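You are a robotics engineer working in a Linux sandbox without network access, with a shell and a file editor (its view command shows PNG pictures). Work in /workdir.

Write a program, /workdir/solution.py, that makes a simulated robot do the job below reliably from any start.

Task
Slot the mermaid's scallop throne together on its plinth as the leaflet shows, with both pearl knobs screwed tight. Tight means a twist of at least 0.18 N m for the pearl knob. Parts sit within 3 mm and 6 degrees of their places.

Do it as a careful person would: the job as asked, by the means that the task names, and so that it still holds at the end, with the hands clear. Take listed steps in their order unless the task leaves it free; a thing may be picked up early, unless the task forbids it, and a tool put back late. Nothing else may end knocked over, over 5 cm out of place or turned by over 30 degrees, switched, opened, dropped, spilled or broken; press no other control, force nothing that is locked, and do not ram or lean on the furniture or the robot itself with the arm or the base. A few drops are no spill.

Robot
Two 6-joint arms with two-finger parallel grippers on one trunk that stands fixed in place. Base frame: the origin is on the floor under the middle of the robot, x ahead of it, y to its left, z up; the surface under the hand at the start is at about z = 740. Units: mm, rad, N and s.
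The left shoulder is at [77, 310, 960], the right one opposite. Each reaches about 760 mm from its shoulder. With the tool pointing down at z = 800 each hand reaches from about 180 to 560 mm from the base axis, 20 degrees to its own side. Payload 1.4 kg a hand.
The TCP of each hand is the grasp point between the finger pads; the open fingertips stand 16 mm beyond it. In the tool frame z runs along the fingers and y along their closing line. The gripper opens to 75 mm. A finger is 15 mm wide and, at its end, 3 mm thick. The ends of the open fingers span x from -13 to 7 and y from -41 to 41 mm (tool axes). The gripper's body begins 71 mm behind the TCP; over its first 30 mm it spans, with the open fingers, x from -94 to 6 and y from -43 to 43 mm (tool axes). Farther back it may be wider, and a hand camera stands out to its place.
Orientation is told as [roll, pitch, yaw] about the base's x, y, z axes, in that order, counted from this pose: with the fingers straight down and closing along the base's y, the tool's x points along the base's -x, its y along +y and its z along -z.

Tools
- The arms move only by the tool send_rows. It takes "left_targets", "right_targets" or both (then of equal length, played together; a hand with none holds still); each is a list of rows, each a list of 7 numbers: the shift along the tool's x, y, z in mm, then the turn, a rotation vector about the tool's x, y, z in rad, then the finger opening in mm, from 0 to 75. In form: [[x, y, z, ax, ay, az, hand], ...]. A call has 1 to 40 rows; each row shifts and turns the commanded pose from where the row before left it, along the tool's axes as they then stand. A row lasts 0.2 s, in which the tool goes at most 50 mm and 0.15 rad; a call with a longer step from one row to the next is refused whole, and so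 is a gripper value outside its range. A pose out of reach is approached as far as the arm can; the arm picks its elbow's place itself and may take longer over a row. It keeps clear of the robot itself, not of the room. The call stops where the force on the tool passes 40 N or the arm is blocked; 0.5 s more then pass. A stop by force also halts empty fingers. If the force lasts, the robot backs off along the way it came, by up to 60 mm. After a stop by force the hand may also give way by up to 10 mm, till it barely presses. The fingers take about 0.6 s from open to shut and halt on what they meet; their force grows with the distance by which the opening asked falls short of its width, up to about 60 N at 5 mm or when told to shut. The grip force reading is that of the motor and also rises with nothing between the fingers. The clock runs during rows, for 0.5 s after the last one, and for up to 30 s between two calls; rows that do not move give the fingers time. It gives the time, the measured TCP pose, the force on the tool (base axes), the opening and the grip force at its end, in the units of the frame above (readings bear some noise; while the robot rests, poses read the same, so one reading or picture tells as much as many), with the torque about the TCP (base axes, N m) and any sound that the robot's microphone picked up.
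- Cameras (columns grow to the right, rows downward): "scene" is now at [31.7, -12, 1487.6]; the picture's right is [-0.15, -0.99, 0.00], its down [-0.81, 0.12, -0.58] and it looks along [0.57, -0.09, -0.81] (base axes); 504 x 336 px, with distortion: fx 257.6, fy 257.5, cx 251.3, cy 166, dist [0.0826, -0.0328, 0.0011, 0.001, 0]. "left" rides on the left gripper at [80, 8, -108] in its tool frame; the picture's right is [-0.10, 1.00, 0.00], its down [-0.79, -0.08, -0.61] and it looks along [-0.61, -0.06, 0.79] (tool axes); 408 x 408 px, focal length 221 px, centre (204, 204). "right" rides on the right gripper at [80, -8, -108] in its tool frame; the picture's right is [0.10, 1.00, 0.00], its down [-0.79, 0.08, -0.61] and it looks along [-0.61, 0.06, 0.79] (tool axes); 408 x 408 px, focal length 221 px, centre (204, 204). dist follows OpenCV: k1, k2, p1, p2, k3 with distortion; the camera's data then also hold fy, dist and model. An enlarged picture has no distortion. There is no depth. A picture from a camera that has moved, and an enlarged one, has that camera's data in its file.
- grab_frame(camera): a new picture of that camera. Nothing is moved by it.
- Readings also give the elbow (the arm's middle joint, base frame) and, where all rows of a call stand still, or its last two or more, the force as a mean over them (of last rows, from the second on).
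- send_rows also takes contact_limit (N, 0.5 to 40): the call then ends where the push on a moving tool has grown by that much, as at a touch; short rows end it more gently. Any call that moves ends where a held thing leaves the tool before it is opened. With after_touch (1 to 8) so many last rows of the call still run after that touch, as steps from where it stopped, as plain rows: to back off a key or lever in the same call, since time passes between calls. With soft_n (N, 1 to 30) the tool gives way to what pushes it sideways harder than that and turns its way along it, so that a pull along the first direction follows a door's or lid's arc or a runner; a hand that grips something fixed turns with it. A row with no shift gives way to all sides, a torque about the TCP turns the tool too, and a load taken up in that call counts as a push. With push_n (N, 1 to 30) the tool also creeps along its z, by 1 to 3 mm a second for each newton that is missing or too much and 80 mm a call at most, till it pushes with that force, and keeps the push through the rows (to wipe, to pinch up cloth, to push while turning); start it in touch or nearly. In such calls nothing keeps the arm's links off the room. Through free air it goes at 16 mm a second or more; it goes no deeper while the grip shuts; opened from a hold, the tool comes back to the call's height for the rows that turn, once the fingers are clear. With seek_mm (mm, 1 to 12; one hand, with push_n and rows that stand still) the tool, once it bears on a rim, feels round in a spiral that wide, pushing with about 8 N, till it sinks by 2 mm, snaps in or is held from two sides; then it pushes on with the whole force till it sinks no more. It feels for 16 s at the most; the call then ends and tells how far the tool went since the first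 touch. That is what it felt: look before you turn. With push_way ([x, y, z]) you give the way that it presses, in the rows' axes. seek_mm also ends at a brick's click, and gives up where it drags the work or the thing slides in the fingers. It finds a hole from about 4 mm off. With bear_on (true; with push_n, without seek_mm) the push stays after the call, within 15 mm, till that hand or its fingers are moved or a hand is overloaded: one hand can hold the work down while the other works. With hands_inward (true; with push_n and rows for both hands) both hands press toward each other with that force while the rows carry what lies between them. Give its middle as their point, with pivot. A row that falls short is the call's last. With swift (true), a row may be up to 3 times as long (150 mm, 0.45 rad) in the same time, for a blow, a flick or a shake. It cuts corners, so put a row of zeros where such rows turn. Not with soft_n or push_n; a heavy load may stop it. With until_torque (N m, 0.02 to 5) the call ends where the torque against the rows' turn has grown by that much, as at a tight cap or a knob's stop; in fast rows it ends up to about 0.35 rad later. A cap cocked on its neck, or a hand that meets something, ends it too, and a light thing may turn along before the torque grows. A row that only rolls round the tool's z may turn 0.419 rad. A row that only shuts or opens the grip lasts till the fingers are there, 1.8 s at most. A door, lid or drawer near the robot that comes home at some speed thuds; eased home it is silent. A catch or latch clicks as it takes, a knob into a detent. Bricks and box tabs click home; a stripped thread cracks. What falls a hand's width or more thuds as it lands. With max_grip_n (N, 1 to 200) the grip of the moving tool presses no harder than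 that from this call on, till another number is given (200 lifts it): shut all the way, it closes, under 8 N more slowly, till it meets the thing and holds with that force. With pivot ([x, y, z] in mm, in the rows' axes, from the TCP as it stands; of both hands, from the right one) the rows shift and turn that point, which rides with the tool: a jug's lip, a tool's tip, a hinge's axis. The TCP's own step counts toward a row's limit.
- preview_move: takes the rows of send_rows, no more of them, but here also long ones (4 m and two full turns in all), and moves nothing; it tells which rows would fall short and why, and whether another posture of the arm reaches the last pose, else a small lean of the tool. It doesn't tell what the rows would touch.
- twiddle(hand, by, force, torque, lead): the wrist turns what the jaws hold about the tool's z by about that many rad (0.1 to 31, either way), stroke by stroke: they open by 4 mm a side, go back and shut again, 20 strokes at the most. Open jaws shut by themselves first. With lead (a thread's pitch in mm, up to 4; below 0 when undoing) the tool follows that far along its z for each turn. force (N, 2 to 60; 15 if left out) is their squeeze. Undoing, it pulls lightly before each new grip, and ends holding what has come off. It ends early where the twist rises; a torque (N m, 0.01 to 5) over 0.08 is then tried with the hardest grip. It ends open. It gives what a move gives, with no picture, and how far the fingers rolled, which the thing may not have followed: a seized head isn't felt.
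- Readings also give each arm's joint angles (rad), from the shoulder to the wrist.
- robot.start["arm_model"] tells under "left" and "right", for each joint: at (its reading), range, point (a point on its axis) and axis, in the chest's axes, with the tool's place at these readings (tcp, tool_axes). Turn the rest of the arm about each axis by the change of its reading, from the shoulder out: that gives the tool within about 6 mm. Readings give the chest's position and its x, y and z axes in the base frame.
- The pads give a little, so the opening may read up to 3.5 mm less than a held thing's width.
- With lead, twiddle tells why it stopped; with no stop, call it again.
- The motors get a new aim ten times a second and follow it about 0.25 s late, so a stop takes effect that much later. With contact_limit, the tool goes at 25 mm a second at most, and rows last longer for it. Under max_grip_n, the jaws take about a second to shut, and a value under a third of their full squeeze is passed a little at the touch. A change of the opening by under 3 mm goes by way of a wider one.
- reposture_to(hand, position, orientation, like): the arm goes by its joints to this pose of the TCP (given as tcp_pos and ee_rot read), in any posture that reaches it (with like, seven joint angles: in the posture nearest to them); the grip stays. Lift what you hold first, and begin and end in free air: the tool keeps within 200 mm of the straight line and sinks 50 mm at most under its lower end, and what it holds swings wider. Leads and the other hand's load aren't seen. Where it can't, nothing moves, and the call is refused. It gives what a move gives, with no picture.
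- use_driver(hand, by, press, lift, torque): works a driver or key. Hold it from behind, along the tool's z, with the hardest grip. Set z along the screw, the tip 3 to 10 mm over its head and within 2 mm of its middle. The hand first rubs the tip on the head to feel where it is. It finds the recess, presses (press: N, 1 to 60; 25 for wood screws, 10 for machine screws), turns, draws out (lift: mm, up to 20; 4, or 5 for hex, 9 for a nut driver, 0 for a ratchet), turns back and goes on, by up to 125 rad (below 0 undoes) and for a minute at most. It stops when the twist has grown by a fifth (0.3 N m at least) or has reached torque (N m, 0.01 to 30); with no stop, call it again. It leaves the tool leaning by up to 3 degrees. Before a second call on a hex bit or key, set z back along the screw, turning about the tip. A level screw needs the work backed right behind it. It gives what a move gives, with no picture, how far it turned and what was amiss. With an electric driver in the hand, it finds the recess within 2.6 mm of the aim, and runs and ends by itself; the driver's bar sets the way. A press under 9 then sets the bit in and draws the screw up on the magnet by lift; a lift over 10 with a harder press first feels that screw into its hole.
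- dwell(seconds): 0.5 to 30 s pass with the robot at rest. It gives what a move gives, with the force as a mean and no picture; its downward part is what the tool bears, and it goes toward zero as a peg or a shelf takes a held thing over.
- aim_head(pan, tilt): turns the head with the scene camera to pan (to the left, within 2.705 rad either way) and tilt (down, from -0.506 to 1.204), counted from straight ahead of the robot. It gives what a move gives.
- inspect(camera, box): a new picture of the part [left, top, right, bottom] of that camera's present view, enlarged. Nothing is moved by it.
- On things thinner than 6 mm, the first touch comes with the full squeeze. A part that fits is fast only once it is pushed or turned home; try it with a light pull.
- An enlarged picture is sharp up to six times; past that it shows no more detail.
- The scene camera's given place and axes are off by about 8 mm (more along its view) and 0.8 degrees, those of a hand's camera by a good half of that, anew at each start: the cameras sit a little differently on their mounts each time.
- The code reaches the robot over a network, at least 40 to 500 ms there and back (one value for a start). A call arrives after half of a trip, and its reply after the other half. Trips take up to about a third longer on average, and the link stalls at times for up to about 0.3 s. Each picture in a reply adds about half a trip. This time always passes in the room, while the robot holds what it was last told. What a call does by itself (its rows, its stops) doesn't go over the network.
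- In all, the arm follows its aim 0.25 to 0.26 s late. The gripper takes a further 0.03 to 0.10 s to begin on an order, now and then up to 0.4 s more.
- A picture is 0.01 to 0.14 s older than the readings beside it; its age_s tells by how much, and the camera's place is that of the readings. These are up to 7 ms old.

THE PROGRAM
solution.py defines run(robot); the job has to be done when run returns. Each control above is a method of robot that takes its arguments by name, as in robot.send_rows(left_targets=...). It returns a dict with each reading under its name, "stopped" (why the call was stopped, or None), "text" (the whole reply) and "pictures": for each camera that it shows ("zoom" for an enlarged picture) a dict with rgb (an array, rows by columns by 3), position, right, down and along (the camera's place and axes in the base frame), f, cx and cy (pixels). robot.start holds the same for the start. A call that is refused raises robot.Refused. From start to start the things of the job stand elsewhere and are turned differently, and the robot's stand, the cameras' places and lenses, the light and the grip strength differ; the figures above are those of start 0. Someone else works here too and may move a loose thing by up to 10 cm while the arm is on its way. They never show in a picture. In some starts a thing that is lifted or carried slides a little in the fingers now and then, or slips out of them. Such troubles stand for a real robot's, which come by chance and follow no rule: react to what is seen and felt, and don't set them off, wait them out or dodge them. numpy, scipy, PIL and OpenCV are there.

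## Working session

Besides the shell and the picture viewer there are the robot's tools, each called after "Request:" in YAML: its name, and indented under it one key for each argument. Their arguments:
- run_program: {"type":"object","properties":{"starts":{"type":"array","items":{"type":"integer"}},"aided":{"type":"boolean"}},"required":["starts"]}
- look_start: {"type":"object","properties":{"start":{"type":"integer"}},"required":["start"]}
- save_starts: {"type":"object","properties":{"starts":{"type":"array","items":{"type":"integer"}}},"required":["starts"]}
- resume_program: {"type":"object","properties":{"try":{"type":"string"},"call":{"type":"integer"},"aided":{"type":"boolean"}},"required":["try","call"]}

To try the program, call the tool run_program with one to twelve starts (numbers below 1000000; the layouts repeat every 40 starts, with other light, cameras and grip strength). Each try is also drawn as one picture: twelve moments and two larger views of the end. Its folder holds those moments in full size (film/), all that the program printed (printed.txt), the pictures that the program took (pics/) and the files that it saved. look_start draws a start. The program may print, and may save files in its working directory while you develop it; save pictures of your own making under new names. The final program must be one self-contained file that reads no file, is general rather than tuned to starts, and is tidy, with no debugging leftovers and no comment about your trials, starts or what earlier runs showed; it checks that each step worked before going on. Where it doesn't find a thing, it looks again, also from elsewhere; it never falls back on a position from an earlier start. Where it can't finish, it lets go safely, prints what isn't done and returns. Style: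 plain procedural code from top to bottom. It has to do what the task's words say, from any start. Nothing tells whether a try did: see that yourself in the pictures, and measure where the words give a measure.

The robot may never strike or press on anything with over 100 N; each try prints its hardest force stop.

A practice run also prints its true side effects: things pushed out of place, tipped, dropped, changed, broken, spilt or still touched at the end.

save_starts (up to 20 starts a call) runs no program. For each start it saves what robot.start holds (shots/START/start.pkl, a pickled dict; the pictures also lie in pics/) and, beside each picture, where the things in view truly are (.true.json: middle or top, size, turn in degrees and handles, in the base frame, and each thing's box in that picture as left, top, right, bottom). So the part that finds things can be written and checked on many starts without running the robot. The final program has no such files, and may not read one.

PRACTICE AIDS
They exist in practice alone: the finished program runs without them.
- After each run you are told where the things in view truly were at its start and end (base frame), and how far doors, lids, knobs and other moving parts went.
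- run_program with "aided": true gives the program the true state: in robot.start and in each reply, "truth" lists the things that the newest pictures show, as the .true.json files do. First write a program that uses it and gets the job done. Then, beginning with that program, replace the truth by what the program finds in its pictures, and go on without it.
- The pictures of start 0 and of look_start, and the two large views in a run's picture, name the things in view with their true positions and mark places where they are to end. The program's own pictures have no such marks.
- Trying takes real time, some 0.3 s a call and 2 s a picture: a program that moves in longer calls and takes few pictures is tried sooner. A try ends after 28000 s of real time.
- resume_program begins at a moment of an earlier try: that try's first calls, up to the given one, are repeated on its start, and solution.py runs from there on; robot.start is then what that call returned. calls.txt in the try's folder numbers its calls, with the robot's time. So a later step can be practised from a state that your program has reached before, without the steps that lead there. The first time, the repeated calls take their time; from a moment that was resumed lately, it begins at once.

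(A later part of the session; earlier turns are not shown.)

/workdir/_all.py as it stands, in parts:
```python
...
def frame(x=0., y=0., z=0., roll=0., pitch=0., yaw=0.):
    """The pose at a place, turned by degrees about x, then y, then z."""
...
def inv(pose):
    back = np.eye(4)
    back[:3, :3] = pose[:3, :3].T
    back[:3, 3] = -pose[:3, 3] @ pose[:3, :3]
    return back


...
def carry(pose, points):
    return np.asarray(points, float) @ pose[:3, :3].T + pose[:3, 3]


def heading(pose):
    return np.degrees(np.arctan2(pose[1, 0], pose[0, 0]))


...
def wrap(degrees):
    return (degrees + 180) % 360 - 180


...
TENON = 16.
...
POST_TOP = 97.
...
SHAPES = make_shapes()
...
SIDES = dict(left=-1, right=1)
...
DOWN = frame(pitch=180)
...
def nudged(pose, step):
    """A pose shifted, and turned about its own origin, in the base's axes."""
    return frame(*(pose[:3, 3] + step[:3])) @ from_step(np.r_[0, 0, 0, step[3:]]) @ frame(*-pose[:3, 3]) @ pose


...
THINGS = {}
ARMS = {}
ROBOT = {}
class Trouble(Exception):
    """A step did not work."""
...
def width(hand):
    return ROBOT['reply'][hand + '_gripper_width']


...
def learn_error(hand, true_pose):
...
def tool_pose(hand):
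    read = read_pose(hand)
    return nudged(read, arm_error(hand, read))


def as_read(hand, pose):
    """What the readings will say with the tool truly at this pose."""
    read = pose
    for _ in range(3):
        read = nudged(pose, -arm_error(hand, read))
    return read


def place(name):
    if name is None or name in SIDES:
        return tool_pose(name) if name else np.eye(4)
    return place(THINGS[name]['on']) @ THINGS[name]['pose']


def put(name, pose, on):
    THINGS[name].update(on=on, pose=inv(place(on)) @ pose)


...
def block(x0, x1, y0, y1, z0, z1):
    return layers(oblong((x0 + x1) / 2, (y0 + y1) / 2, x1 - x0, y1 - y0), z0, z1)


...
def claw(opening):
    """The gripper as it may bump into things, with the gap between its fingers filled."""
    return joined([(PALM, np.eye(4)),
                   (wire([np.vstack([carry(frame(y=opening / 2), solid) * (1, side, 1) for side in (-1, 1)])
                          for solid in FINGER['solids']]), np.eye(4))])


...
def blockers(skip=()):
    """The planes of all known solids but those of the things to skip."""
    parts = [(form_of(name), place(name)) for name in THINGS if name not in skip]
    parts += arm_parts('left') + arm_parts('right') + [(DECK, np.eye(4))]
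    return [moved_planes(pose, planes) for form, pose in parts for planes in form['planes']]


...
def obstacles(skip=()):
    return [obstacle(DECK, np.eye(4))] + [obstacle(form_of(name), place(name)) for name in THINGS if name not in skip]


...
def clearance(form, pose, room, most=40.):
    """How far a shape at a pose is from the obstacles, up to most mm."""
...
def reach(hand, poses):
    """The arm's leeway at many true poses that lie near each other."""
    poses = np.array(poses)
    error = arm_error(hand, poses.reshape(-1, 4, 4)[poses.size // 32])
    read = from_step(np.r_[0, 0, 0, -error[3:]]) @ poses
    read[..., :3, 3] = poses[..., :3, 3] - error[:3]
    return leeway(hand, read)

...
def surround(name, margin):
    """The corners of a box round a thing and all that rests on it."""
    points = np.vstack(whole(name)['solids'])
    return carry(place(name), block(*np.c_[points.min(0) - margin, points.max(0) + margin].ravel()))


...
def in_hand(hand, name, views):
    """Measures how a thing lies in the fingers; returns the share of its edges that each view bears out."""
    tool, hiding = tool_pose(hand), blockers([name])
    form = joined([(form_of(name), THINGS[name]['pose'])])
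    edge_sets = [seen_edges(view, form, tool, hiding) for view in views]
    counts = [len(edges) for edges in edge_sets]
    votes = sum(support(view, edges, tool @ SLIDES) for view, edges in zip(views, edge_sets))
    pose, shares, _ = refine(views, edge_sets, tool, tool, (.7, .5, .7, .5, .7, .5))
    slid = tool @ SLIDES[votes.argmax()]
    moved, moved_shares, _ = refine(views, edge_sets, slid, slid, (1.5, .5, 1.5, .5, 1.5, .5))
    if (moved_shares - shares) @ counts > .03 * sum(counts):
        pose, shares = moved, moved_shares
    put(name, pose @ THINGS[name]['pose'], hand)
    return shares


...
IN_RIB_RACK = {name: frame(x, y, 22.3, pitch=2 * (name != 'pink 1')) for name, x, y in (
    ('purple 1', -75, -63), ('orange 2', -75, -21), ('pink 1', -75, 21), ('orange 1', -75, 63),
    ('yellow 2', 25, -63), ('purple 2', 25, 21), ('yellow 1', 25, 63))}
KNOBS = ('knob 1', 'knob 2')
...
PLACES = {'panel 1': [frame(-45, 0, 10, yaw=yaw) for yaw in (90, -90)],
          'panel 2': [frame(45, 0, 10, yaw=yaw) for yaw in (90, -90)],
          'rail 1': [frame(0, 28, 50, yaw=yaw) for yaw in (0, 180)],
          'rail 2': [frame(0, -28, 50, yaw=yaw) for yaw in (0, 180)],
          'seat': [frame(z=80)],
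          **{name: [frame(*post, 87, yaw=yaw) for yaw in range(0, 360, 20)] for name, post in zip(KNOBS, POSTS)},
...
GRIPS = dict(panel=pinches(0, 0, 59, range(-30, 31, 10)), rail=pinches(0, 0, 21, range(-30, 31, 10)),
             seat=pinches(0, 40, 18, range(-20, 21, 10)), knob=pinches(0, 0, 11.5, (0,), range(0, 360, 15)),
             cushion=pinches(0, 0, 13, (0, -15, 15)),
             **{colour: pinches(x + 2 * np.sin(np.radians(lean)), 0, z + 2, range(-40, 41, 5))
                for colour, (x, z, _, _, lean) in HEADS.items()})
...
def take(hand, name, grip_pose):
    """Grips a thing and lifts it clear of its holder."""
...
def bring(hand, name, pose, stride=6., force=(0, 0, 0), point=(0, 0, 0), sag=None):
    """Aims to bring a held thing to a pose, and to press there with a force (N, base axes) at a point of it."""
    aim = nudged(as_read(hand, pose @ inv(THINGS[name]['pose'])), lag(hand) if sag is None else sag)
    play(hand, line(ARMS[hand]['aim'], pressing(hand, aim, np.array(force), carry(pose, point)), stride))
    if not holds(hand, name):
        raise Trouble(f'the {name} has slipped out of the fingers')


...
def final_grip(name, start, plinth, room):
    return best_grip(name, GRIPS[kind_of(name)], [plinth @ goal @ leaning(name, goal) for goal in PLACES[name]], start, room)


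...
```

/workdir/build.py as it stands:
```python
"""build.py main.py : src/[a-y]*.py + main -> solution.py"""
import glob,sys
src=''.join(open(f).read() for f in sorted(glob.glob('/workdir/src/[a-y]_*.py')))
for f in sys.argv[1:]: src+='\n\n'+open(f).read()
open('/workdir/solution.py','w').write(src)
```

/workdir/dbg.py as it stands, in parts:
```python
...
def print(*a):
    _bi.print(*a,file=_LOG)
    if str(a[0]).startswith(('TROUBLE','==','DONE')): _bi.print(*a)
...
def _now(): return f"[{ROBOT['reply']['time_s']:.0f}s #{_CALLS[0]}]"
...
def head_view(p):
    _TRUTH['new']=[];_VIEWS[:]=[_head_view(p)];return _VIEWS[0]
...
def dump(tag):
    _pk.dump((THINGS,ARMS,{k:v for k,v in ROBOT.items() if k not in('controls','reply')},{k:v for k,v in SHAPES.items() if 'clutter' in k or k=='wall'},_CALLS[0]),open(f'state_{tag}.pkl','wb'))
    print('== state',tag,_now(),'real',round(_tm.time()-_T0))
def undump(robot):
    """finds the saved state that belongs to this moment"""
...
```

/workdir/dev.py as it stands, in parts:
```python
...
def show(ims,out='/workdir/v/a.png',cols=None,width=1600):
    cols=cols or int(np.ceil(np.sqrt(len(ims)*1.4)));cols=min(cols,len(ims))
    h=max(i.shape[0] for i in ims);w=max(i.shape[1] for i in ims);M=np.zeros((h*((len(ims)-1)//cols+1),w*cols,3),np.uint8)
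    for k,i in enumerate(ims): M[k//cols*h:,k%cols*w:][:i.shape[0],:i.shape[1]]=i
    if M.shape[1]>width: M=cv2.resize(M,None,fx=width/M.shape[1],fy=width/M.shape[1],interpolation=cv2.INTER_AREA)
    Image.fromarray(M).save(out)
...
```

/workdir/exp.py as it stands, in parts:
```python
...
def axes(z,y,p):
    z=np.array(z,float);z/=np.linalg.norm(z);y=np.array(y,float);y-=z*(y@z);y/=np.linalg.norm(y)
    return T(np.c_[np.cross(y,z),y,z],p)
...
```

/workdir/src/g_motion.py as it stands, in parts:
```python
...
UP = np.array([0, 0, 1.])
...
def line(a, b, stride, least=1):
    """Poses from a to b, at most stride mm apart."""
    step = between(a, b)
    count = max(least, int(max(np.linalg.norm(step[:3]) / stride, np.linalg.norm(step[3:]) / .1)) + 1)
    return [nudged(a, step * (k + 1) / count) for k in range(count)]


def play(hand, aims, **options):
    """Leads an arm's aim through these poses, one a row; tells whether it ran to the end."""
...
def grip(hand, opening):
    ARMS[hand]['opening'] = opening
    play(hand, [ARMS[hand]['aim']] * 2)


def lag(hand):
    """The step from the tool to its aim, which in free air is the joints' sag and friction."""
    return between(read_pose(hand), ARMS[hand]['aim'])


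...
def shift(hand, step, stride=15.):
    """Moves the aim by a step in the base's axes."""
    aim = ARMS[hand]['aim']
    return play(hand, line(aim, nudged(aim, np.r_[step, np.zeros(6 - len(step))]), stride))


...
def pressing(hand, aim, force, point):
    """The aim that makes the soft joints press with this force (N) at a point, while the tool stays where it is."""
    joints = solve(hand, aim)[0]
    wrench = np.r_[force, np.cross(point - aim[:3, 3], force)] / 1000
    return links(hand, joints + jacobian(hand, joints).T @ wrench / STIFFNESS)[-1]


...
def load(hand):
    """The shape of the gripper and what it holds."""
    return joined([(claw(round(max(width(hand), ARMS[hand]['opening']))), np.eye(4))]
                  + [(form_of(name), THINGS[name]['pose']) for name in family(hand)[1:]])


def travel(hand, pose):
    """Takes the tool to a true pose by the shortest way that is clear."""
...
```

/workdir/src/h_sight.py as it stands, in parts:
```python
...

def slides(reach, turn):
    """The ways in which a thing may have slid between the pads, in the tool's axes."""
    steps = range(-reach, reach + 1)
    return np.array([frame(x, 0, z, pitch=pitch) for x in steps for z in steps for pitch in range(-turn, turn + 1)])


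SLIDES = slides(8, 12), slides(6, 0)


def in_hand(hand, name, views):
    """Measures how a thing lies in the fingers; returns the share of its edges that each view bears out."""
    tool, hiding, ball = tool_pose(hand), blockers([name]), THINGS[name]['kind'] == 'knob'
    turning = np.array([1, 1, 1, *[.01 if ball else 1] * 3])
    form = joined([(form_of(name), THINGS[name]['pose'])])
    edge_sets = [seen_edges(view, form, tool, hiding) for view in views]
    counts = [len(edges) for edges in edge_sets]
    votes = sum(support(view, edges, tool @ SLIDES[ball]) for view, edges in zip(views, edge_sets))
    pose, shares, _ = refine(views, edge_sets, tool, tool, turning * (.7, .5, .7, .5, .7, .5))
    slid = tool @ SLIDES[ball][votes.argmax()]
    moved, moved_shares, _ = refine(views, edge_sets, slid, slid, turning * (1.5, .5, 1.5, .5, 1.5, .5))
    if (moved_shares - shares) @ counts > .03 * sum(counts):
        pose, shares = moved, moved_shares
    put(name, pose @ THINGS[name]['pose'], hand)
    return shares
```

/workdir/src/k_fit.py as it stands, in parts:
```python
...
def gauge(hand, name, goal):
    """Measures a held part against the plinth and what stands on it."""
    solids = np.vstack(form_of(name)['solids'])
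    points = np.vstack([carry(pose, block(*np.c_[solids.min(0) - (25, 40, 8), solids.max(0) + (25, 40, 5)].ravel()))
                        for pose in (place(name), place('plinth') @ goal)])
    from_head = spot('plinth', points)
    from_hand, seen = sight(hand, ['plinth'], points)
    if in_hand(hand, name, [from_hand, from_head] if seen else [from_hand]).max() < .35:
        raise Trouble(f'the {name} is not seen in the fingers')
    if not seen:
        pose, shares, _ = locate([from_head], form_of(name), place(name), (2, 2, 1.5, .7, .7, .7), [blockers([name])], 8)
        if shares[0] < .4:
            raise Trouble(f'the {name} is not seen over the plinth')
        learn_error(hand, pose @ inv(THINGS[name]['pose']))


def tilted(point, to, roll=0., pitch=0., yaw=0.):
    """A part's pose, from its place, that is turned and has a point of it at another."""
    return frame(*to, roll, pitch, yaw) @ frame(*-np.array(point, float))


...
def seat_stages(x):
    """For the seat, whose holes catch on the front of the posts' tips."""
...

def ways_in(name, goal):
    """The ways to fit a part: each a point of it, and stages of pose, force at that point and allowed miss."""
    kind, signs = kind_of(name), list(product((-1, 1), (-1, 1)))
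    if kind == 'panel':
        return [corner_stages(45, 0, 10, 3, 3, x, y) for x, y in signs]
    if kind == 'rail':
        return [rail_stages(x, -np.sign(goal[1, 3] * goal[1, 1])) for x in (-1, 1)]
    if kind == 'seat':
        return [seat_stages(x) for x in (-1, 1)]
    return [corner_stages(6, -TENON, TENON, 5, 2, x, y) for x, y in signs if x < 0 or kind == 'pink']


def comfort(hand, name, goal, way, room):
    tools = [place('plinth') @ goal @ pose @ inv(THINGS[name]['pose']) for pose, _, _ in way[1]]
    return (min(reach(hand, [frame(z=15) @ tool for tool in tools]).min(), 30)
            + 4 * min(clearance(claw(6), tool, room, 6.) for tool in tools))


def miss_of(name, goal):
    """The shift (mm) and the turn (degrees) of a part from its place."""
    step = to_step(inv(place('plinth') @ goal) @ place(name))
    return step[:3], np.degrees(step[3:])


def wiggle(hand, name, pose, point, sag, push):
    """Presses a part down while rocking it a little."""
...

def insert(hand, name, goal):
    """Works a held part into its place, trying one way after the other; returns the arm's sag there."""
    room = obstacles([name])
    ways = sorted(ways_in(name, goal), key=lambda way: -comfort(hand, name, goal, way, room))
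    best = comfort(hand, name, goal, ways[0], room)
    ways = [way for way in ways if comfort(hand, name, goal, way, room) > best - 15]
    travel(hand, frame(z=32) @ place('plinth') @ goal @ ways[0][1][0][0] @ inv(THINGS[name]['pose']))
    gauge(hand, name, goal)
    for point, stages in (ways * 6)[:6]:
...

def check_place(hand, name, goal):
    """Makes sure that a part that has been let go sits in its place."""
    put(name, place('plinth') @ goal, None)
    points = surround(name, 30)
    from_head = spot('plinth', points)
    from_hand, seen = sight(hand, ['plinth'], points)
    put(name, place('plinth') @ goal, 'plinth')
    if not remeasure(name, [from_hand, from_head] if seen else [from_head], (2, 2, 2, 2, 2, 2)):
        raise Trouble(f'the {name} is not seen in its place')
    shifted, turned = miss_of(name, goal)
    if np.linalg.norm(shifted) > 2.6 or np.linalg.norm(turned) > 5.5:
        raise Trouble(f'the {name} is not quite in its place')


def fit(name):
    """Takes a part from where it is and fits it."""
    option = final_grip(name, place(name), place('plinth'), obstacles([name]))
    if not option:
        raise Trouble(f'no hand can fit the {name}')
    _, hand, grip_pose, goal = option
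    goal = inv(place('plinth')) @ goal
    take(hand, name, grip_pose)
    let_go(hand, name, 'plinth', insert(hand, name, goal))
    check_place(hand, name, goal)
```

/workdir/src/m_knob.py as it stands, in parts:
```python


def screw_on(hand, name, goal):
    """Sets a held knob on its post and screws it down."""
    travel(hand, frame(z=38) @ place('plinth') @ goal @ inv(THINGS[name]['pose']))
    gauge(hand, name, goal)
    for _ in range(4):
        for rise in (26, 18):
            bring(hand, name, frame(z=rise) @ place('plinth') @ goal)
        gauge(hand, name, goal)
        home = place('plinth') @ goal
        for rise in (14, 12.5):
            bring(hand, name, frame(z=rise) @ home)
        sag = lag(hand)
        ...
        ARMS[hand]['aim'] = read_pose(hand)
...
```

```bash
cd /workdir && python3 - <<'E'
s=open('src/h_sight.py').read()
s=s.replace('''def slides(reach, turn):
    """The ways in which a thing may have slid between the pads, in the tool's axes."""
    steps = range(-reach, reach + 1)
    return np.array([frame(x, 0, z, pitch=pitch) for x in steps for z in steps for pitch in range(-turn, turn + 1)])


SLIDES = slides(8, 12), slides(6, 0)
''','''# The ways in which a thing may slide between the pads, in the tool's axes; a ball shows only the first of them.
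SLIDES = np.array([frame(x, 0, z, pitch=pitch) for x, z, pitch in product(range(-8, 9), range(-8, 9), range(-12, 13))])
BALL_SLIDES = np.array([frame(x) for x in range(-8, 9)])
''')
s=s.replace('''    tool, hiding, ball = tool_pose(hand), blockers([name]), THINGS[name]['kind'] == 'knob'
    turning = np.array([1, 1, 1, *[.01 if ball else 1] * 3])
''','''    tool, hiding = tool_pose(hand), blockers([name])
    slides, free = (BALL_SLIDES, np.array([1, 1, .02, .01, .01, .01])) if name in KNOBS else (SLIDES, np.ones(6))
''').replace('SLIDES[ball]','slides').replace('turning *','free *')
open('src/h_sight.py','w').write(s)

s=open('src/k_fit.py').read()
s=s.replace('''def ways_in(name, goal):''','''def knob_stages(x):
    """For a knob, whose bore catches on the side of the post's tip."""
    point, rise = (0, 0, 0), POST_TOP - 87
    return point, [(tilted(point, (-4 * x, 0, rise + .5), 0, -10 * x), (0, 0, -2), None),
                   (tilted(point, (x, 0, rise - 1), 0, -10 * x), (2 * x, 0, -2), 9),
                   (tilted(point, (0, 0, rise - 4)), (.5 * x, 0, -3), 3.5)]


def ways_in(name, goal):''')
s=s.replace('''    if kind == 'seat':
        return [seat_stages(x) for x in (-1, 1)]
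''','''    if kind in ('seat', 'knob'):
        return [(seat_stages if kind == 'seat' else knob_stages)(x) for x in (-1, 1)]
''')
a=s.index('def insert(');b=s.index('def check_place')
s=s[:a]+'''def press_home(hand, name, goal, sag):
    """Presses a part that has entered all the way down; tells whether it got there."""
    wiggle(hand, name, place('plinth') @ goal, (0, 0, -TENON * (name in IN_RIB_RACK)), sag, 6)
    if miss_of(name, goal)[0][2] > 4:
        return False
    gauge(hand, name, goal)
    return miss_of(name, goal)[0][2] < 2 and abs(miss_of(name, goal)[0]).max() < 3


def insert(hand, name, goal, finish):
    """Works a held part into its place, trying one way after the other; returns the arm's sag there."""
    room = obstacles([name])
    ways = sorted(ways_in(name, goal), key=lambda way: -comfort(hand, name, goal, way, room))
    best = comfort(hand, name, goal, ways[0], room)
    ways = [way for way in ways if comfort(hand, name, goal, way, room) > best - 15]
    travel(hand, frame(z=32) @ place('plinth') @ goal @ ways[0][1][0][0] @ inv(THINGS[name]['pose']))
    gauge(hand, name, goal)
    for point, stages in (ways * 6)[:6]:
        bring(hand, name, frame(z=18) @ place('plinth') @ goal @ stages[0][0])
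        bring(hand, name, frame(z=9) @ place('plinth') @ goal @ stages[0][0])
        gauge(hand, name, goal)
        home = place('plinth') @ goal
        for rise in (5, 3.5):
            bring(hand, name, frame(z=rise) @ home @ stages[0][0])
        sag = lag(hand)
        for pose, force, allowed in stages:
            if carry(inv(home) @ place(name), point)[2] > carry(pose, point)[2] - 3:
                bring(hand, name, home @ pose, 3, home[:3, :3] @ force, point, sag)
                x, y, z = carry(inv(home) @ place(name), point) - carry(pose, point)
                if allowed and max(abs(x), abs(y), z - 1) > allowed:
                    break
        else:
            if finish(hand, name, goal, sag):
                return sag
        bring(hand, name, place(name), sag=sag)
        shift(hand, (0, 0, 12 + (stages[0][0] - inv(home) @ place(name))[2, 3]), 4)
    raise Trouble(f'the {name} does not go in')


'''+s[b:]
s=s.replace("insert(hand, name, goal))","insert(hand, name, goal, press_home))")
open('src/k_fit.py','w').write(s)
open('src/m_knob.py','w').write('''

# ---------------------------------------------------------------- screwing the knobs on

KNOB_GRIP = GRIPS['knob'][0]


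def stroke_of(hand, name):
    """A knob's place turned to where the longest clockwise stroke of the wrist begins, and that stroke in degrees."""
    room, goals = obstacles([name]), [PLACES[name][0] @ frame(yaw=-turn) for turn in range(0, 360, 10)]
    tools = [place('plinth') @ goal @ KNOB_GRIP for goal in goals]
    fine = [spare > 16 and clearance(claw(40), tool, room, 3.) >= 3
            for tool, spare in zip(frame(z=5) @ np.array(tools), reach(hand, frame(z=20) @ np.array(tools)))]
    runs = [(fine[first:] + fine + [False]).index(False) for first in range(len(goals))]
    if max(runs) < 7:
        raise Trouble(f'the {hand} wrist has no room to turn the {name}')
    return goals[np.argmax(runs)], 10 * (min(max(runs), 24) - 1)


def roll(hand, tool, start, end, sag, stride, push=0., **options):
    """Rolls the tool about its axis from start to end degrees, stride degrees a row; tells whether it got there."""
    aims = []
    for angle in np.linspace(start, end, int(abs(end - start) / stride) + 2):
        pose = tool @ frame(yaw=angle)
        aims.append(pressing(hand, nudged(as_read(hand, pose), sag), -push * UP, pose[:3, 3]))
    return play(hand, line(ARMS[hand]['aim'], aims[0], 6) + aims[1:], **options)


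def start_thread(hand, name, goal, sag):
    """Turns a knob that sits on its post's tip by one stroke; tells whether it then withstands a pull."""
    tool, stroke = frame(z=6) @ place('plinth') @ goal @ inv(THINGS[name]['pose']), stroke_of(hand, name)[1]
    roll(hand, tool, 0, stroke, sag, 8, 3)
    low = place(name)
    bring(hand, name, frame(z=3) @ low, 3, (0, 0, 4), sag=sag)
    if place(name)[2, 3] - low[2, 3] < 5:
        return True
    shift(hand, (0, 0, 10))
    return False
''')
E
cat > main2.py <<'E'
def run(robot):
    try:
        undump(robot)
        name='knob 1'
        def z():
            v=head_view(surround(name,40))
            print('truth',_now(),[(t['centre'],t['yaw'],t['tilt']) for t in _TRUTH['new'] if 'knob' in t['name']],'twist',np.degrees(lag(hand)[5]).round(2),ROBOT['reply'][hand+'_moment'],width(hand),ROBOT['reply'][hand+'_gripper_force'],'J6',ROBOT['reply'][hand+'_joint angles'][-1],(inv(home)@tool_pose(hand))[:3,3])
        _, hand, grip_pose, goal = final_grip(name, place(name), place('plinth'), obstacles([name]))
        take(hand, name, grip_pose)
        THINGS[name]['pose'][:3,:3]=DOWN[:3,:3]
        goal,stroke=stroke_of(hand,name);print('stroke',stroke);home=place('plinth')@goal
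        sag=insert(hand,name,goal,start_thread)
        z()
        bring(hand,name,place(name),sag=sag)
        put(name,frame(z=3)@home,'plinth')
        dump('onpost')
        tool=frame(z=2.5)@place('plinth')@goal@KNOB_GRIP
        at=stroke
        for k in range(14):
            grip(hand,40)
            roll(hand,tool,at,0,sag,16,swift=True)
            z()
            ARMS[hand]['opening']=0
            play(hand,[ARMS[hand]['aim']]*2,max_grip_n=10)
            ok=roll(hand,tool,0,stroke,sag,8,until_torque=.12)
            at=-wrap(heading(tool_pose(hand))-heading(tool))%360
            print('stroke',k,ok,at);z()
            if not ok: break
        dump('twiddled')
    except Trouble as e:
        print('TROUBLE',e);dump('trouble')
E
python3 build.py dbg.py main2.py
```

```text
(no output)
```

Request:
resume_program:
  try: "018_start1"
  call: 259
  aided: true

```text
start 1: the program ran to its end; ended at 472 s after 9 calls; force stops 0; side effects: th knob is still touched; picture: runs/021_start1/film.png
truly, at the start (base frame, mm): throne plinth middle [476.0, -107.0, 789.0], turned -104.0 degrees; teal side panel middle [445.0, -404.0, 783.0], turned -89.0 degrees; blue cross rail middle [361.0, -406.0, 763.0], turned -89.0 degrees; teal side panel middle [487.0, -403.0, 783.0], turned -89.0 degrees; blue cross rail middle [403.0, -405.0, 763.0], turned -89.0 degrees; throne seat middle [436.0, -265.0, 751.0], turned -9.0 degrees; pink shell rib middle [545.0, 290.0, 808.0], turned -99.0 degrees; yellow shell rib middle [568.0, 167.0, 803.0], turned -99.0 degrees; yellow shell rib middle [443.0, 187.0, 803.0], turned -99.0 degrees; orange shell rib middle [500.0, 275.0, 792.0], turned -99.0 degrees; orange shell rib middle [583.0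, 262.0, 792.0], turned -99.0 degrees; purple shell rib middle [526.0, 173.0, 780.0], turned -99.0 degrees; purple shell rib middle [459.0, 285.0, 780.0], turned -99.0 degrees; red velvet cushion middle [556.0, 55.0, 749.0], turned -13.0 degrees; pearl knob middle [328.0, -7.0, 752.0], turned 26.0 degrees; pearl knob middle [400.0, 29.0, 752.0], turned -121.0 degrees
truly, at the end (base frame, mm): throne plinth middle [359.0, -19.0, 789.0], turned -72.0 degrees; teal side panel middle [345.0, 24.0, 785.0], turned 18.0 degrees; blue cross rail middle [332.0, -28.0, 805.0], turned 108.0 degrees; throne seat middle [360.0, -19.0, 831.0], turned -72.0 degrees; pink shell rib middle [474.0, 286.0, 808.0], turned -100.0 degrees; yellow shell rib middle [498.0, 162.0, 803.0], turned -100.0 degrees; yellow shell rib middle [370.0, 185.0, 803.0], turned -100.0 degrees; orange shell rib middle [432.0, 272.0, 792.0], turned -100.0 degrees; orange shell rib middle [515.0, 257.0, 792.0], turned -100.0 degrees; purple shell rib middle [456.0, 169.0, 780.0], turned -100.0 degrees; purple shell rib middle [392.0, 283.0, 780.0], turned -100.0 degrees; red velvet cushion middle [447.0, -151.0, 749.0], turned -42.0 degrees; pearl knob middle [250.0, -326.0, 752.0], turned -5.0 degrees; pearl knob middle [269.0, -233.0, 782.0], turned -150.0 degrees; panel rack middle [424.0, -404.0, 748.0], turned -89.0 degrees; tail fabric middle [434.0, 429.0, 748.0], turned -13.0 degrees
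== resumed 018_start1/state_seat.pkl 1.0
TROUBLE the right wrist has no room to turn the knob 1
== state trouble [472s #268] real 15
```

```bash
cd /workdir && cut -c1-260 runs/021_start1/log.txt | grep -v "travel\|spot" | head -90
```

```text
== resumed 018_start1/state_seat.pkl 1.0
TAKE [458s #259] knob 1 right tilt 0 reach [71.1]
    sight right True share [84] sd [0.2 0.4 0.5 0.4 0.1 0.1] err [  9.4 -14.5  -0.2] [-1.   2.6  2.5] 
    remeasure knob 1 True share [52] sd  [ 0.3  0.4 -0.   0.  -0.  -0. ] o1
   at grip [469s #266] [-0.5 -0.4  0.5  0.1 -0.   0.1]
   taken [472s #268] width 25.6
TROUBLE the right wrist has no room to turn the knob 1
== state trouble [472s #268] real 15
```

```bash
cd /workdir && cat >> dev.py <<'E'
def load_state(path):
    a,b,c,d,n=pickle.load(open(path,'rb'));THINGS.clear();THINGS.update(a);ARMS.update(b);ROBOT.update(c);SHAPES.update(d)
    r={}
    for h in SIDES:
        M=ARMS[h]['aim'];r[h+'_tcp_pos']=M[:3,3];r[h+'_ee_rot']=Rotation.from_matrix((M@inv(DOWN))[:3,:3]).as_euler('xyz');r[h+'_gripper_width']=ARMS[h]['opening']
    ROBOT['reply']=r
E
python3 - <<'E' | head -60
from dev import *
load_state('runs/021_start1/state_trouble.pkl')
for name in KNOBS:
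  room, goals = obstacles([name]), [PLACES[name][0] @ frame(yaw=-turn) for turn in range(0, 360, 10)]
  tools = np.array([place('plinth') @ goal @ KNOB_GRIP for goal in goals])
  for hand in SIDES:
    print(name,hand,reach(hand, frame(z=20) @tools).round().astype(int))
    print(np.array([clearance(claw(40), t, room, 9.) for t in frame(z=5)@tools]).round().astype(int))
E
```

```text
knob 1 left [  57   58   59   60   62   63   65   62   42   21    0  -21  -43  -65  -88 -110 -115  -92  -70  -47  -25   -4   17   38   58   65   64   62   61   60   58   58   57   57   57   57]
[-2 -2 -2 -2 -2 -2 -2 -2 -2 -2 -2 -2 -2 -2 -2 -2 -2 -2 -2 -2 -2 -2 -2 -2 -2 -2 -2 -2 -2 -2 -2 -2 -2 -2 -2 -2]
knob 1 right [ -13  -34  -56  -78 -101 -123 -103  -80  -58  -37  -15    6   27   47   63   60   58   56   54   52   51   50   49   49   49   50   51   52   54   56   58   60   62   49   29    8]
[-2 -2 -2 -2 -2 -2 -2 -2 -2 -2 -2 -2 -2 -2 -2 -2 -2 -2 -2 -2 -2 -2 -2 -2 -2 -2 -2 -2 -2 -2 -2 -2 -2 -2 -2 -2]
knob 2 left [ -14  -12  -10  -10   -1    8   15   22   27   31   11   -9  -31  -52  -74  -96 -118 -109  -87  -65  -43  -22   -1   20   30   25   19   12    6  -11  -10  -10  -13  -15  -16  -16]
[-2 -2 -2 -2 -2 -2 -2 -2 -2 -2 -2 -2 -2 -2 -2 -2 -2 -2 -2 -2 -2 -2 -2 -2 -2 -2 -2 -2 -2 -2 -2 -2 -2 -2 -2 -2]
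knob 2 right [  28    7  -14  -36  -58  -81 -103 -122  -99  -76  -54  -31  -10   11   32   53   72   74   73   71   70   69   68   68   67   67   67   68   68   69   70   72   73   74   69   49]
[-2 -2 -2 -2 -2 -2 -2 -2 -2 -2 -2 -2 -2 -2 -2 -2 -2 -2 -2 -2 -2 -2 -2 -2 -2 -2 -2 -2 -2 -2 -2 -2 -2 -2 -2 -2]
```

```bash
cd /workdir && sed -i 's/clearance(claw(40), tool, room, 3.)/clearance(gripper(40), tool, room, 3.)/' src/m_knob.py && python3 - <<'E' | head
from dev import *
load_state('runs/021_start1/state_trouble.pkl')
print([stroke_of('right',n)[1] for n in KNOBS])
E
python3 build.py dbg.py main2.py
```

```text
[220, 220]
```

Request:
resume_program:
  try: "018_start1"
  call: 259
  aided: true

```text
start 1: the program ran to its end; ended at 483 s after 15 calls; force stops 0; side effects: th knob is still touched; picture: runs/022_start1/film.png
truly, at the start (base frame, mm): throne plinth middle [476.0, -107.0, 789.0], turned -104.0 degrees; teal side panel middle [445.0, -404.0, 783.0], turned -89.0 degrees; blue cross rail middle [361.0, -406.0, 763.0], turned -89.0 degrees; teal side panel middle [487.0, -403.0, 783.0], turned -89.0 degrees; blue cross rail middle [403.0, -405.0, 763.0], turned -89.0 degrees; throne seat middle [436.0, -265.0, 751.0], turned -9.0 degrees; pink shell rib middle [545.0, 290.0, 808.0], turned -99.0 degrees; yellow shell rib middle [568.0, 167.0, 803.0], turned -99.0 degrees; yellow shell rib middle [443.0, 187.0, 803.0], turned -99.0 degrees; orange shell rib middle [500.0, 275.0, 792.0], turned -99.0 degrees; orange shell rib middle [583.0, 262.0, 792.0], turned -99.0 degrees; purple shell rib middle [526.0, 173.0, 780.0], turned -99.0 degrees; purple shell rib middle [459.0, 285.0, 780.0], turned -99.0 degrees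; red velvet cushion middle [556.0, 55.0, 749.0], turned -13.0 degrees; pearl knob middle [328.0, -7.0, 752.0], turned 26.0 degrees; pearl knob middle [400.0, 29.0, 752.0], turned -121.0 degrees
truly, at the end (base frame, mm): throne plinth middle [359.0, -19.0, 789.0], turned -72.0 degrees; throne seat middle [360.0, -19.0, 831.0], turned -72.0 degrees; pink shell rib middle [474.0, 286.0, 808.0], turned -100.0 degrees; yellow shell rib middle [498.0, 162.0, 803.0], turned -100.0 degrees; yellow shell rib middle [370.0, 185.0, 803.0], turned -100.0 degrees; orange shell rib middle [432.0, 272.0, 792.0], turned -100.0 degrees; orange shell rib middle [515.0, 257.0, 792.0], turned -100.0 degrees; purple shell rib middle [456.0, 169.0, 780.0], turned -100.0 degrees; purple shell rib middle [392.0, 283.0, 780.0], turned -100.0 degrees; pearl knob middle [299.0, 38.0, 853.0], turned -26.0 degrees; rib rack middle [443.0, 216.0, 751.0], turned -100.0 degrees; tail fabric middle [434.0, 429.0, 748.0], turned -13.0 degrees
== resumed 018_start1/state_seat.pkl 1.0
TROUBLE the knob 1 is not seen over the plinth
== state trouble [482s #274] real 27
```

```bash
cd /workdir && cut -c1-260 runs/022_start1/log.txt | grep -v "travel\|spot" | head -90
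```

```text
== resumed 018_start1/state_seat.pkl 1.0
TAKE [458s #259] knob 1 right tilt 0 reach [71.1]
    sight right True share [84] sd [0.2 0.4 0.5 0.4 0.1 0.1] err [  9.2 -14.7  -0.4] [-0.9  2.4  2.4] 
    remeasure knob 1 True share [55] sd  [ 0.5  0.2 -0.   0.  -0.   0. ] o1
   at grip [468s #265] [-0.7 -0.6 -0.9 -0.   0.2 -0. ]
   taken [472s #267] width 25.7
stroke 220
    sight right True share [79] sd [0.9 0.3 0.8 0.1 0.6 0.2] err [ 11.3 -20.9  -1.8] [-2.1 -1.6  2.1] 
    in_hand knob 1 [68.  0.] [ 0.5  0.   0.  -0.   0.   0. ] o2
   gauged [479s #270] [ 5.8  2.8 49.6] [-2.3 12.1 -0.6]
     bring 271 F [0. 0. 0.] want [ 4.   0.  28.5] miss [ 0.5 -1.  -0.9] ang [ 0.3 10.1  0.1] lag [ 1.2 -0.4 -1. ]
     bring 272 F [0. 0. 0.] want [ 4.   0.  19.5] miss [-0.3 -0.   0.3] ang [0.1 9.8 0.2] lag [ 0.8 -0.3 -1.4]
    sight right False share [78] sd [0.9 1.3 0.9 1.  0.6 0.3] err [ 11.1 -20.7  -1.3] [-2.  -1.5  2.2] o3
    in_hand knob 1 [67.] [-0. -0. -0. -0.  0.  0.] o4
  FAIL gauge the knob 1 is not seen over the plinth share [0] sd [2.  2.  1.5 0.7 0.7 0.7]
TROUBLE the knob 1 is not seen over the plinth
== state trouble [482s #274] real 27
```

```bash
cd /workdir && python3 - <<'E'
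from dev import *
fs=sorted(glob.glob('runs/022_start1/o00[23]*'))
show([np.array(Image.open(f).convert('RGB')) for f in fs],cols=3,width=1500)
E
```

```text
(no output)
```

View /workdir/v/a.png

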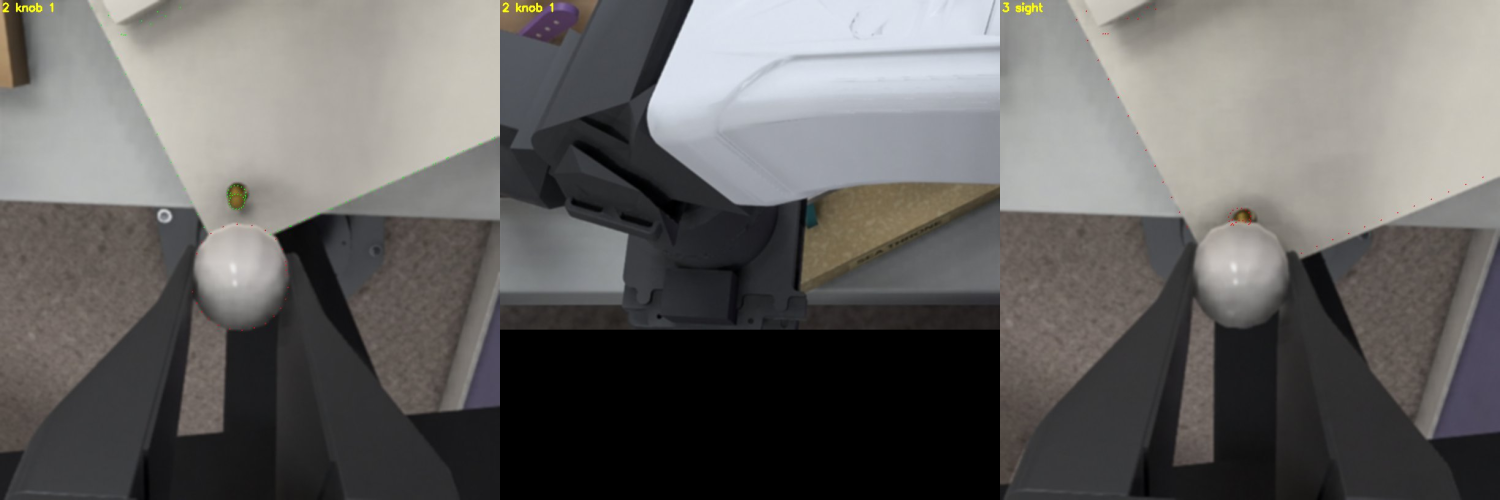

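```bash
cd /workdir && python3 - <<'E'
s=open('src/k_fit.py').read()
s=s.replace('''    points = np.vstack([carry(pose, block(*np.c_[solids.min(0) - (25, 40, 8), solids.max(0) + (25, 40, 5)].ravel()))
                        for pose in (place(name), place('plinth') @ goal)])
''','''    box = block(*np.c_[np.minimum(solids.min(0) - 15, (-70, -55, 0)), np.maximum(solids.max(0) + 10, (70, 55, 0))].ravel())
    points = np.vstack([carry(pose, box) for pose in (place(name), place('plinth') @ goal)])
''')
s=s.replace('''        if shares[0] < .4:
            raise Trouble(f'the {name} is not seen over the plinth')
        learn_error(hand, pose @ inv(THINGS[name]['pose']))
''','''        if shares[0] > .5:
            learn_error(hand, pose @ inv(THINGS[name]['pose']))
''')
open('src/k_fit.py','w').write(s)
s=open('src/m_knob.py').read()
s=s.replace('''"""A knob's place turned to where the longest clockwise stroke of the wrist begins, and that stroke in degrees."""''','''"""A knob's place turned to the middle of the wrist's longest stroke, and half of that stroke in degrees."""''')
s=s.replace('''    return goals[np.argmax(runs)], 10 * (min(max(runs), 24) - 1)
''','''    half = 5 * (max(runs) - 1)
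    return goals[np.argmax(runs)] @ frame(yaw=-half), half
''')
open('src/m_knob.py','w').write(s)
s=open('main2.py').read()
s=s.replace("roll(hand,tool,at,0,sag,16,swift=True)","roll(hand,tool,at,-stroke,sag,16,swift=True)").replace("roll(hand,tool,0,stroke,sag,8,until","roll(hand,tool,-stroke,stroke,sag,8,until").replace("at=-wrap(heading(tool_pose(hand))-heading(tool))%360","at=-wrap(heading(tool_pose(hand))-heading(tool))")
open('main2.py','w').write(s)
E
python3 build.py dbg.py main2.py
```

```text
(no output)
```

Request:
resume_program:
  try: "018_start1"
  call: 259
  aided: true

```text
start 1: the program ran to its end; ended at 703 s after 109 calls; force stops 0; side effects: th knob is still touched; picture: runs/023_start1/film.png
truly, at the start (base frame, mm): throne plinth middle [476.0, -107.0, 789.0], turned -104.0 degrees; teal side panel middle [445.0, -404.0, 783.0], turned -89.0 degrees; blue cross rail middle [361.0, -406.0, 763.0], turned -89.0 degrees; teal side panel middle [487.0, -403.0, 783.0], turned -89.0 degrees; blue cross rail middle [403.0, -405.0, 763.0], turned -89.0 degrees; throne seat middle [436.0, -265.0, 751.0], turned -9.0 degrees; pink shell rib middle [545.0, 290.0, 808.0], turned -99.0 degrees; yellow shell rib middle [568.0, 167.0, 803.0], turned -99.0 degrees; yellow shell rib middle [443.0, 187.0, 803.0], turned -99.0 degrees; orange shell rib middle [500.0, 275.0, 792.0], turned -99.0 degrees; orange shell rib middle [583.0, 262.0, 792.0], turned -99.0 degrees; purple shell rib middle [526.0, 173.0, 780.0], turned -99.0 degrees; purple shell rib middle [459.0, 285.0, 780.0], turned -99.0 degrees; red velvet cushion middle [556.0, 55.0, 749.0], turned -13.0 degrees; pearl knob middle [328.0, -7.0, 752.0],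 turned 26.0 degrees; pearl knob middle [400.0, 29.0, 752.0], turned -121.0 degrees
truly, at the end (base frame, mm): throne plinth middle [358.0, -20.0, 789.0], turned -71.0 degrees; teal side panel middle [344.0, 22.0, 785.0], turned 19.0 degrees; teal side panel middle [373.0, -63.0, 785.0], turned 18.0 degrees; throne seat middle [357.0, -17.0, 841.0], turned -71.0 degrees; pink shell rib middle [474.0, 286.0, 808.0], turned -100.0 degrees; yellow shell rib middle [498.0, 162.0, 803.0], turned -100.0 degrees; yellow shell rib middle [370.0, 185.0, 803.0], turned -100.0 degrees; orange shell rib middle [432.0, 272.0, 792.0], turned -100.0 degrees; orange shell rib middle [515.0, 257.0, 792.0], turned -100.0 degrees; purple shell rib middle [456.0, 169.0, 780.0], turned -100.0 degrees; purple shell rib middle [392.0, 283.0, 780.0], turned -100.0 degrees; pearl knob middle [304.0, 33.0, 837.0], turned 119.0 degrees; rib rack middle [443.0, 216.0, 751.0], turned -100.0 degrees; tail fabric middle [434.0, 429.0, 748.0], turned -13.0 degrees; throne leaflet middle [716.0, -147.0, 873.0], turned -99.0 degrees
== resumed 018_start1/state_seat.pkl 1.0
== state onpost [495s #284] real 52
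== state twiddled [703s #368] real 349
```

```bash
cd /workdir && cut -c1-260 runs/023_start1/log.txt | grep -v "travel\|spot" | sed -n '7,80p'
```

```text
stroke 110
    sight right True share [81] sd [0.2 0.2 0.2 0.1 0.2 0.1] err [ 11.9 -20.6  -6.1] [-3.6  0.7  2.3] 
    in_hand knob 1 [60.  0.] [ 0.3  0.2  0.  -0.   0.   0. ] o2
   gauged [476s #271] [-5.8  3.  41.2] [-0.5 -9.8  0.2]
     bring 272 F [0. 0. 0.] want [-4.   0.  28.5] miss [1.1 2.2 2.5] ang [  0.  -10.3   0.1] lag [ 3.3 -1.3 -2.2]
     bring 273 F [0. 0. 0.] want [-4.   0.  19.5] miss [-0.   0.6  0.1] ang [-0.1 -9.9  0.1] lag [ 3.9 -1.6 -2.2]
    sight right True share [83] sd [0.2 0.2 0.2 0.1 0.2 0.1] err [ 10.4 -19.5  -6.2] [-3.8  0.7  2.3] 
    in_hand knob 1 [74.  0.] [ 0.4 -0.3  0.   0.   0.  -0. ] o3
   gauged [480s #275] [-4.   2.2 19.2] [-0.1 -9.8  0.1]
     bring 276 F [0. 0. 0.] want [-4.   0.  15.5] miss [ 0.2 -1.  -0.2] ang [-0.1 -9.9 -0.3] lag [ 2.9 -1.3 -2. ]
     bring 277 F [0. 0. 0.] want [-4.  0. 14.] miss [-0.3 -0.9 -0. ] ang [ 0.2 -9.9  0.1] lag [ 2.2 -0.4 -1.9]
     bring 278 F [ 0.  0. -2.] want [-4.   0.  10.5] miss [-2.4 -0.4 -2.1] ang [ 0.2 -9.6  0. ] lag [ 0.7 -0.7 -5. ]
     bring 279 F [ 2. -0. -2.] want [1. 0. 9.] miss [0.9 0.8 0.1] ang [  0.2 -10.1  -0.1] lag [ 8.8  9.5 -3.1]
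     bring 280 F [ 0.5 -0.  -3. ] want [0. 0. 6.] miss [ 1.5  2.6 -1.1] ang [ 0.5 -0.7  0.1] lag [ 4.4 -0.  -8.5]
     bring 282 F [0. 0. 4.] want [-0.2  0.9  8.5] miss [ 0.9 -1.9 -1.2] ang [   0.3    0.4 -109.8] lag [ 3.1  6.1 10.9]
truth [494s #283] [([250.0, -326.0, 752.0], -5.0, 0), ([305.0, 35.0, 845.0], 114.0, 0)] twist 0.26 [0.3, -0.24, 0.0] 25.3 60.0 J6 1.796 [ 0.7 -1.6 25.4]
     bring 284 F [0. 0. 0.] want [ 0.6 -1.   7.3] miss [-0.8 -0.5 -1.1] ang [   0.1    0.4 -109.6] lag [ 2.2  0.5 -0.7]
== state onpost [495s #284] real 52
truth [501s #287] [([250.0, -326.0, 752.0], -5.0, 0), ([305.0, 35.0, 845.0], 114.0, 0)] twist 0.04 [-0.03, -0.05, -0.02] 40.7 0.1 J6 -1.822 [-0.7 -0.8 18.2]
stroke 0 True 109.65603336408617
truth [512s #290] [([250.0, -326.0, 752.0], -5.0, 0), ([305.0, 35.0, 844.0], -105.0, 0)] twist -0.47 [0.0, -0.04, 0.02] 26.0 12.0 J6 1.801 [-0.4 -1.7 17.5]
truth [516s #293] [([250.0, -326.0, 752.0], -5.0, 0), ([305.0, 35.0, 844.0], -105.0, 0)] twist 0.1 [-0.02, 0.03, -0.02] 40.1 0.0 J6 -1.824 [-0.4 -1.8 18.1]
stroke 1 True 109.86207677943457
truth [527s #296] [([250.0, -326.0, 752.0], -5.0, 0), ([305.0, 35.0, 843.0], 35.0, 0)] twist -0.3 [0.04, 0.01, 0.03] 26.3 7.5 J6 1.799 [-0.1 -1.6 17.8]
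truth [532s #299] [([250.0, -326.0, 752.0], -5.0, 0), ([305.0, 35.0, 843.0], 35.0, 0)] twist -0.19 [-0.02, 0.02, 0.01] 40.3 0.0 J6 -1.822 [-1.1  0.4 18.3]
stroke 2 True 109.50115828406143
truth [541s #302] [([250.0, -326.0, 752.0], -5.0, 0), ([305.0, 35.0, 843.0], 177.0, 0)] twist -0.64 [0.06, -0.14, 0.02] 26.2 10.6 J6 1.791 [-1.  -3.2 18.9]
truth [546s #305] [([250.0, -326.0, 752.0], -5.0, 0), ([305.0, 35.0, 843.0], 177.0, 0)] twist -0.19 [0.04, 0.01, -0.05] 40.4 0.0 J6 -1.827 [-1.1 -1.7 19.3]
stroke 3 True 109.6808293416342
truth [555s #308] [([250.0, -326.0, 752.0], -5.0, 0), ([304.0, 35.0, 842.0], -41.0, 0)] twist -0.48 [-0.04, -0.02, 0.04] 26.4 7.3 J6 1.796 [-0.8 -2.4 19.1]
truth [560s #311] [([250.0, -326.0, 752.0], -5.0, 0), ([305.0, 35.0, 842.0], -39.0, 0)] twist 0.16 [0.04, -0.05, -0.02] 40.3 0.0 J6 -1.826 [-0.8 -2.6 19.3]
stroke 4 True 109.51160927961348
truth [569s #314] [([250.0, -326.0, 752.0], -5.0, 0), ([304.0, 35.0, 842.0], 102.0, 0)] twist -0.65 [-0.03, -0.06, 0.02] 26.5 7.0 J6 1.791 [-0.8 -2.  19. ]
truth [574s #317] [([250.0, -326.0, 752.0], -5.0, 0), ([304.0, 35.0, 842.0], 102.0, 0)] twist 0.04 [-0.1, 0.0, -0.07] 39.7 0.0 J6 -1.827 [-1.7 -2.1 20.4]
stroke 5 True 109.44276871692227
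truth [584s #320] [([250.0, -326.0, 752.0], -5.0, 0), ([304.0, 35.0, 841.0], -115.0, 0)] twist -0.7 [-0.1, 0.08, 0.06] 26.7 7.3 J6 1.796 [-1.  -1.  20.6]
truth [589s #323] [([250.0, -326.0, 752.0], -5.0, 0), ([304.0, 35.0, 841.0], -115.0, 0)] twist 0.1 [-0.05, -0.01, -0.04] 39.5 0.1 J6 -1.827 [-1.8 -3.3 21.5]
stroke 6 True 109.68933128477943
truth [600s #326] [([250.0, -326.0, 752.0], -5.0, 0), ([304.0, 34.0, 840.0], 27.0, 0)] twist -0.48 [-0.18, 0.08, 0.04] 25.9 14.5 J6 1.792 [-1.2 -2.5 20.9]
truth [605s #329] [([250.0, -326.0, 752.0], -5.0, 0), ([304.0, 34.0, 840.0], 31.0, 0)] twist 0.04 [0.02, 0.0, -0.04] 40.1 0.0 J6 -1.826 [-2.7 -2.  21.4]
stroke 7 True 109.41262234867025
truth [616s #332] [([250.0, -326.0, 752.0], -5.0, 0), ([304.0, 34.0, 840.0], 173.0, 0)] twist -0.76 [-0.11, 0.05, 0.02] 25.7 11.4 J6 1.791 [-1.  -1.1 21.3]
truth [621s #335] [([250.0, -326.0, 752.0], -5.0, 0), ([304.0, 34.0, 840.0], 177.0, 0)] twist -0.07 [-0.04, 0.06, 0.0] 40.1 0.1 J6 -1.827 [-2.1 -2.3 21.7]
stroke 8 True 109.24162128726402
truth [630s #338] [([250.0, -326.0, 752.0], -5.0, 0), ([304.0, 34.0, 839.0], -41.0, 0)] twist -0.94 [0.18, -0.08, 0.06] 26.1 12.6 J6 1.789 [-1.6 -0.  20.6]
truth [635s #341] [([250.0, -326.0, 752.0], -5.0, 0), ([304.0, 34.0, 839.0], -36.0, 0)] twist -0.01 [0.0, 0.04, 0.01] 40.4 0.0 J6 -1.827 [-1.8 -3.1 21.8]
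stroke 9 True 109.53107731176584
truth [644s #344] [([250.0, -326.0, 752.0], -5.0, 0), ([304.0, 34.0, 839.0], 107.0, 0)] twist -0.65 [-0.1, 0.09, 0.06] 26.6 8.2 J6 1.792 [-1.  -0.9 21.3]
truth [650s #347] [([250.0, -326.0, 752.0], -5.0, 0), ([304.0, 34.0, 839.0], 109.0, 0)] twist -0.19 [-0.04, 0.08, -0.01] 39.5 0.1 J6 -1.833 [-2.  -3.8 22.8]
stroke 10 True 109.37101302563326
truth [660s #350] [([250.0, -326.0, 752.0], -5.0, 0), ([304.0, 34.0, 838.0], -108.0, 0)] twist -0.82 [-0.15, 0.1, 0.01] 26.2 12.0 J6 1.787 [-1.  -0.6 23.2]
truth [665s #353] [([250.0, -326.0, 752.0], -5.0, 0), ([304.0, 34.0, 838.0], -106.0, 0)] twist -0.07 [-0.01, 0.02, -0.02] 40.2 0.1 J6 -1.834 [-2.  -4.8 22.5]
stroke 11 True 109.3721044889565
truth [674s #356] [([250.0, -326.0, 752.0], -5.0, 0), ([304.0, 34.0, 837.0], 36.0, 0)] twist -0.82 [0.05, -0.12, 0.08] 26.4 12.8 J6 1.787 [-1.5 -0.4 21.9]
truth [679s #359] [([250.0, -326.0, 752.0], -5.0, 0), ([304.0, 34.0, 837.0], 38.0, 0)] twist 0.04 [0.04, -0.04, -0.07] 40.3 0.0 J6 -1.834 [-2.5 -5.2 23.2]
stroke 12 True 109.01550811634183
truth [692s #362] [([250.0, -326.0, 752.0], -5.0, 0), ([304.0, 34.0, 837.0], -178.0, 0)] twist -1.16 [-0.07, 0.09, 0.09] 26.2 13.8 J6 1.784 [-1.5 -0.8 23.3]
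truth [697s #365] [([250.0, -326.0, 752.0], -5.0, 0), ([304.0, 34.0, 837.0], -178.0, 0)] twist -0.07 [-0.02, -0.02, -0.04] 40.2 0.1 J6 -1.836 [-3.  -5.5 23.1]
   >> 367 send_rows stopped in row 11 (right hand): the torque grew by the amount asked; the commanded pose is now the measured one ['stopped in row 11 (right hand): the torque grew by the amount asked; the commanded pose is now the measured one']
stroke 13 False -46.83016665148756
truth [703s #368] [([250.0, -326.0, 752.0], -5.0, 0), ([304.0, 33.0, 837.0], 119.0, 0)] twist 0.0 [0.03, 0.04, -0.03] 26.2 12.2 J6 -0.761 [-3.3 -2.  23.3]
== state twiddled [703s #368] real 349
```

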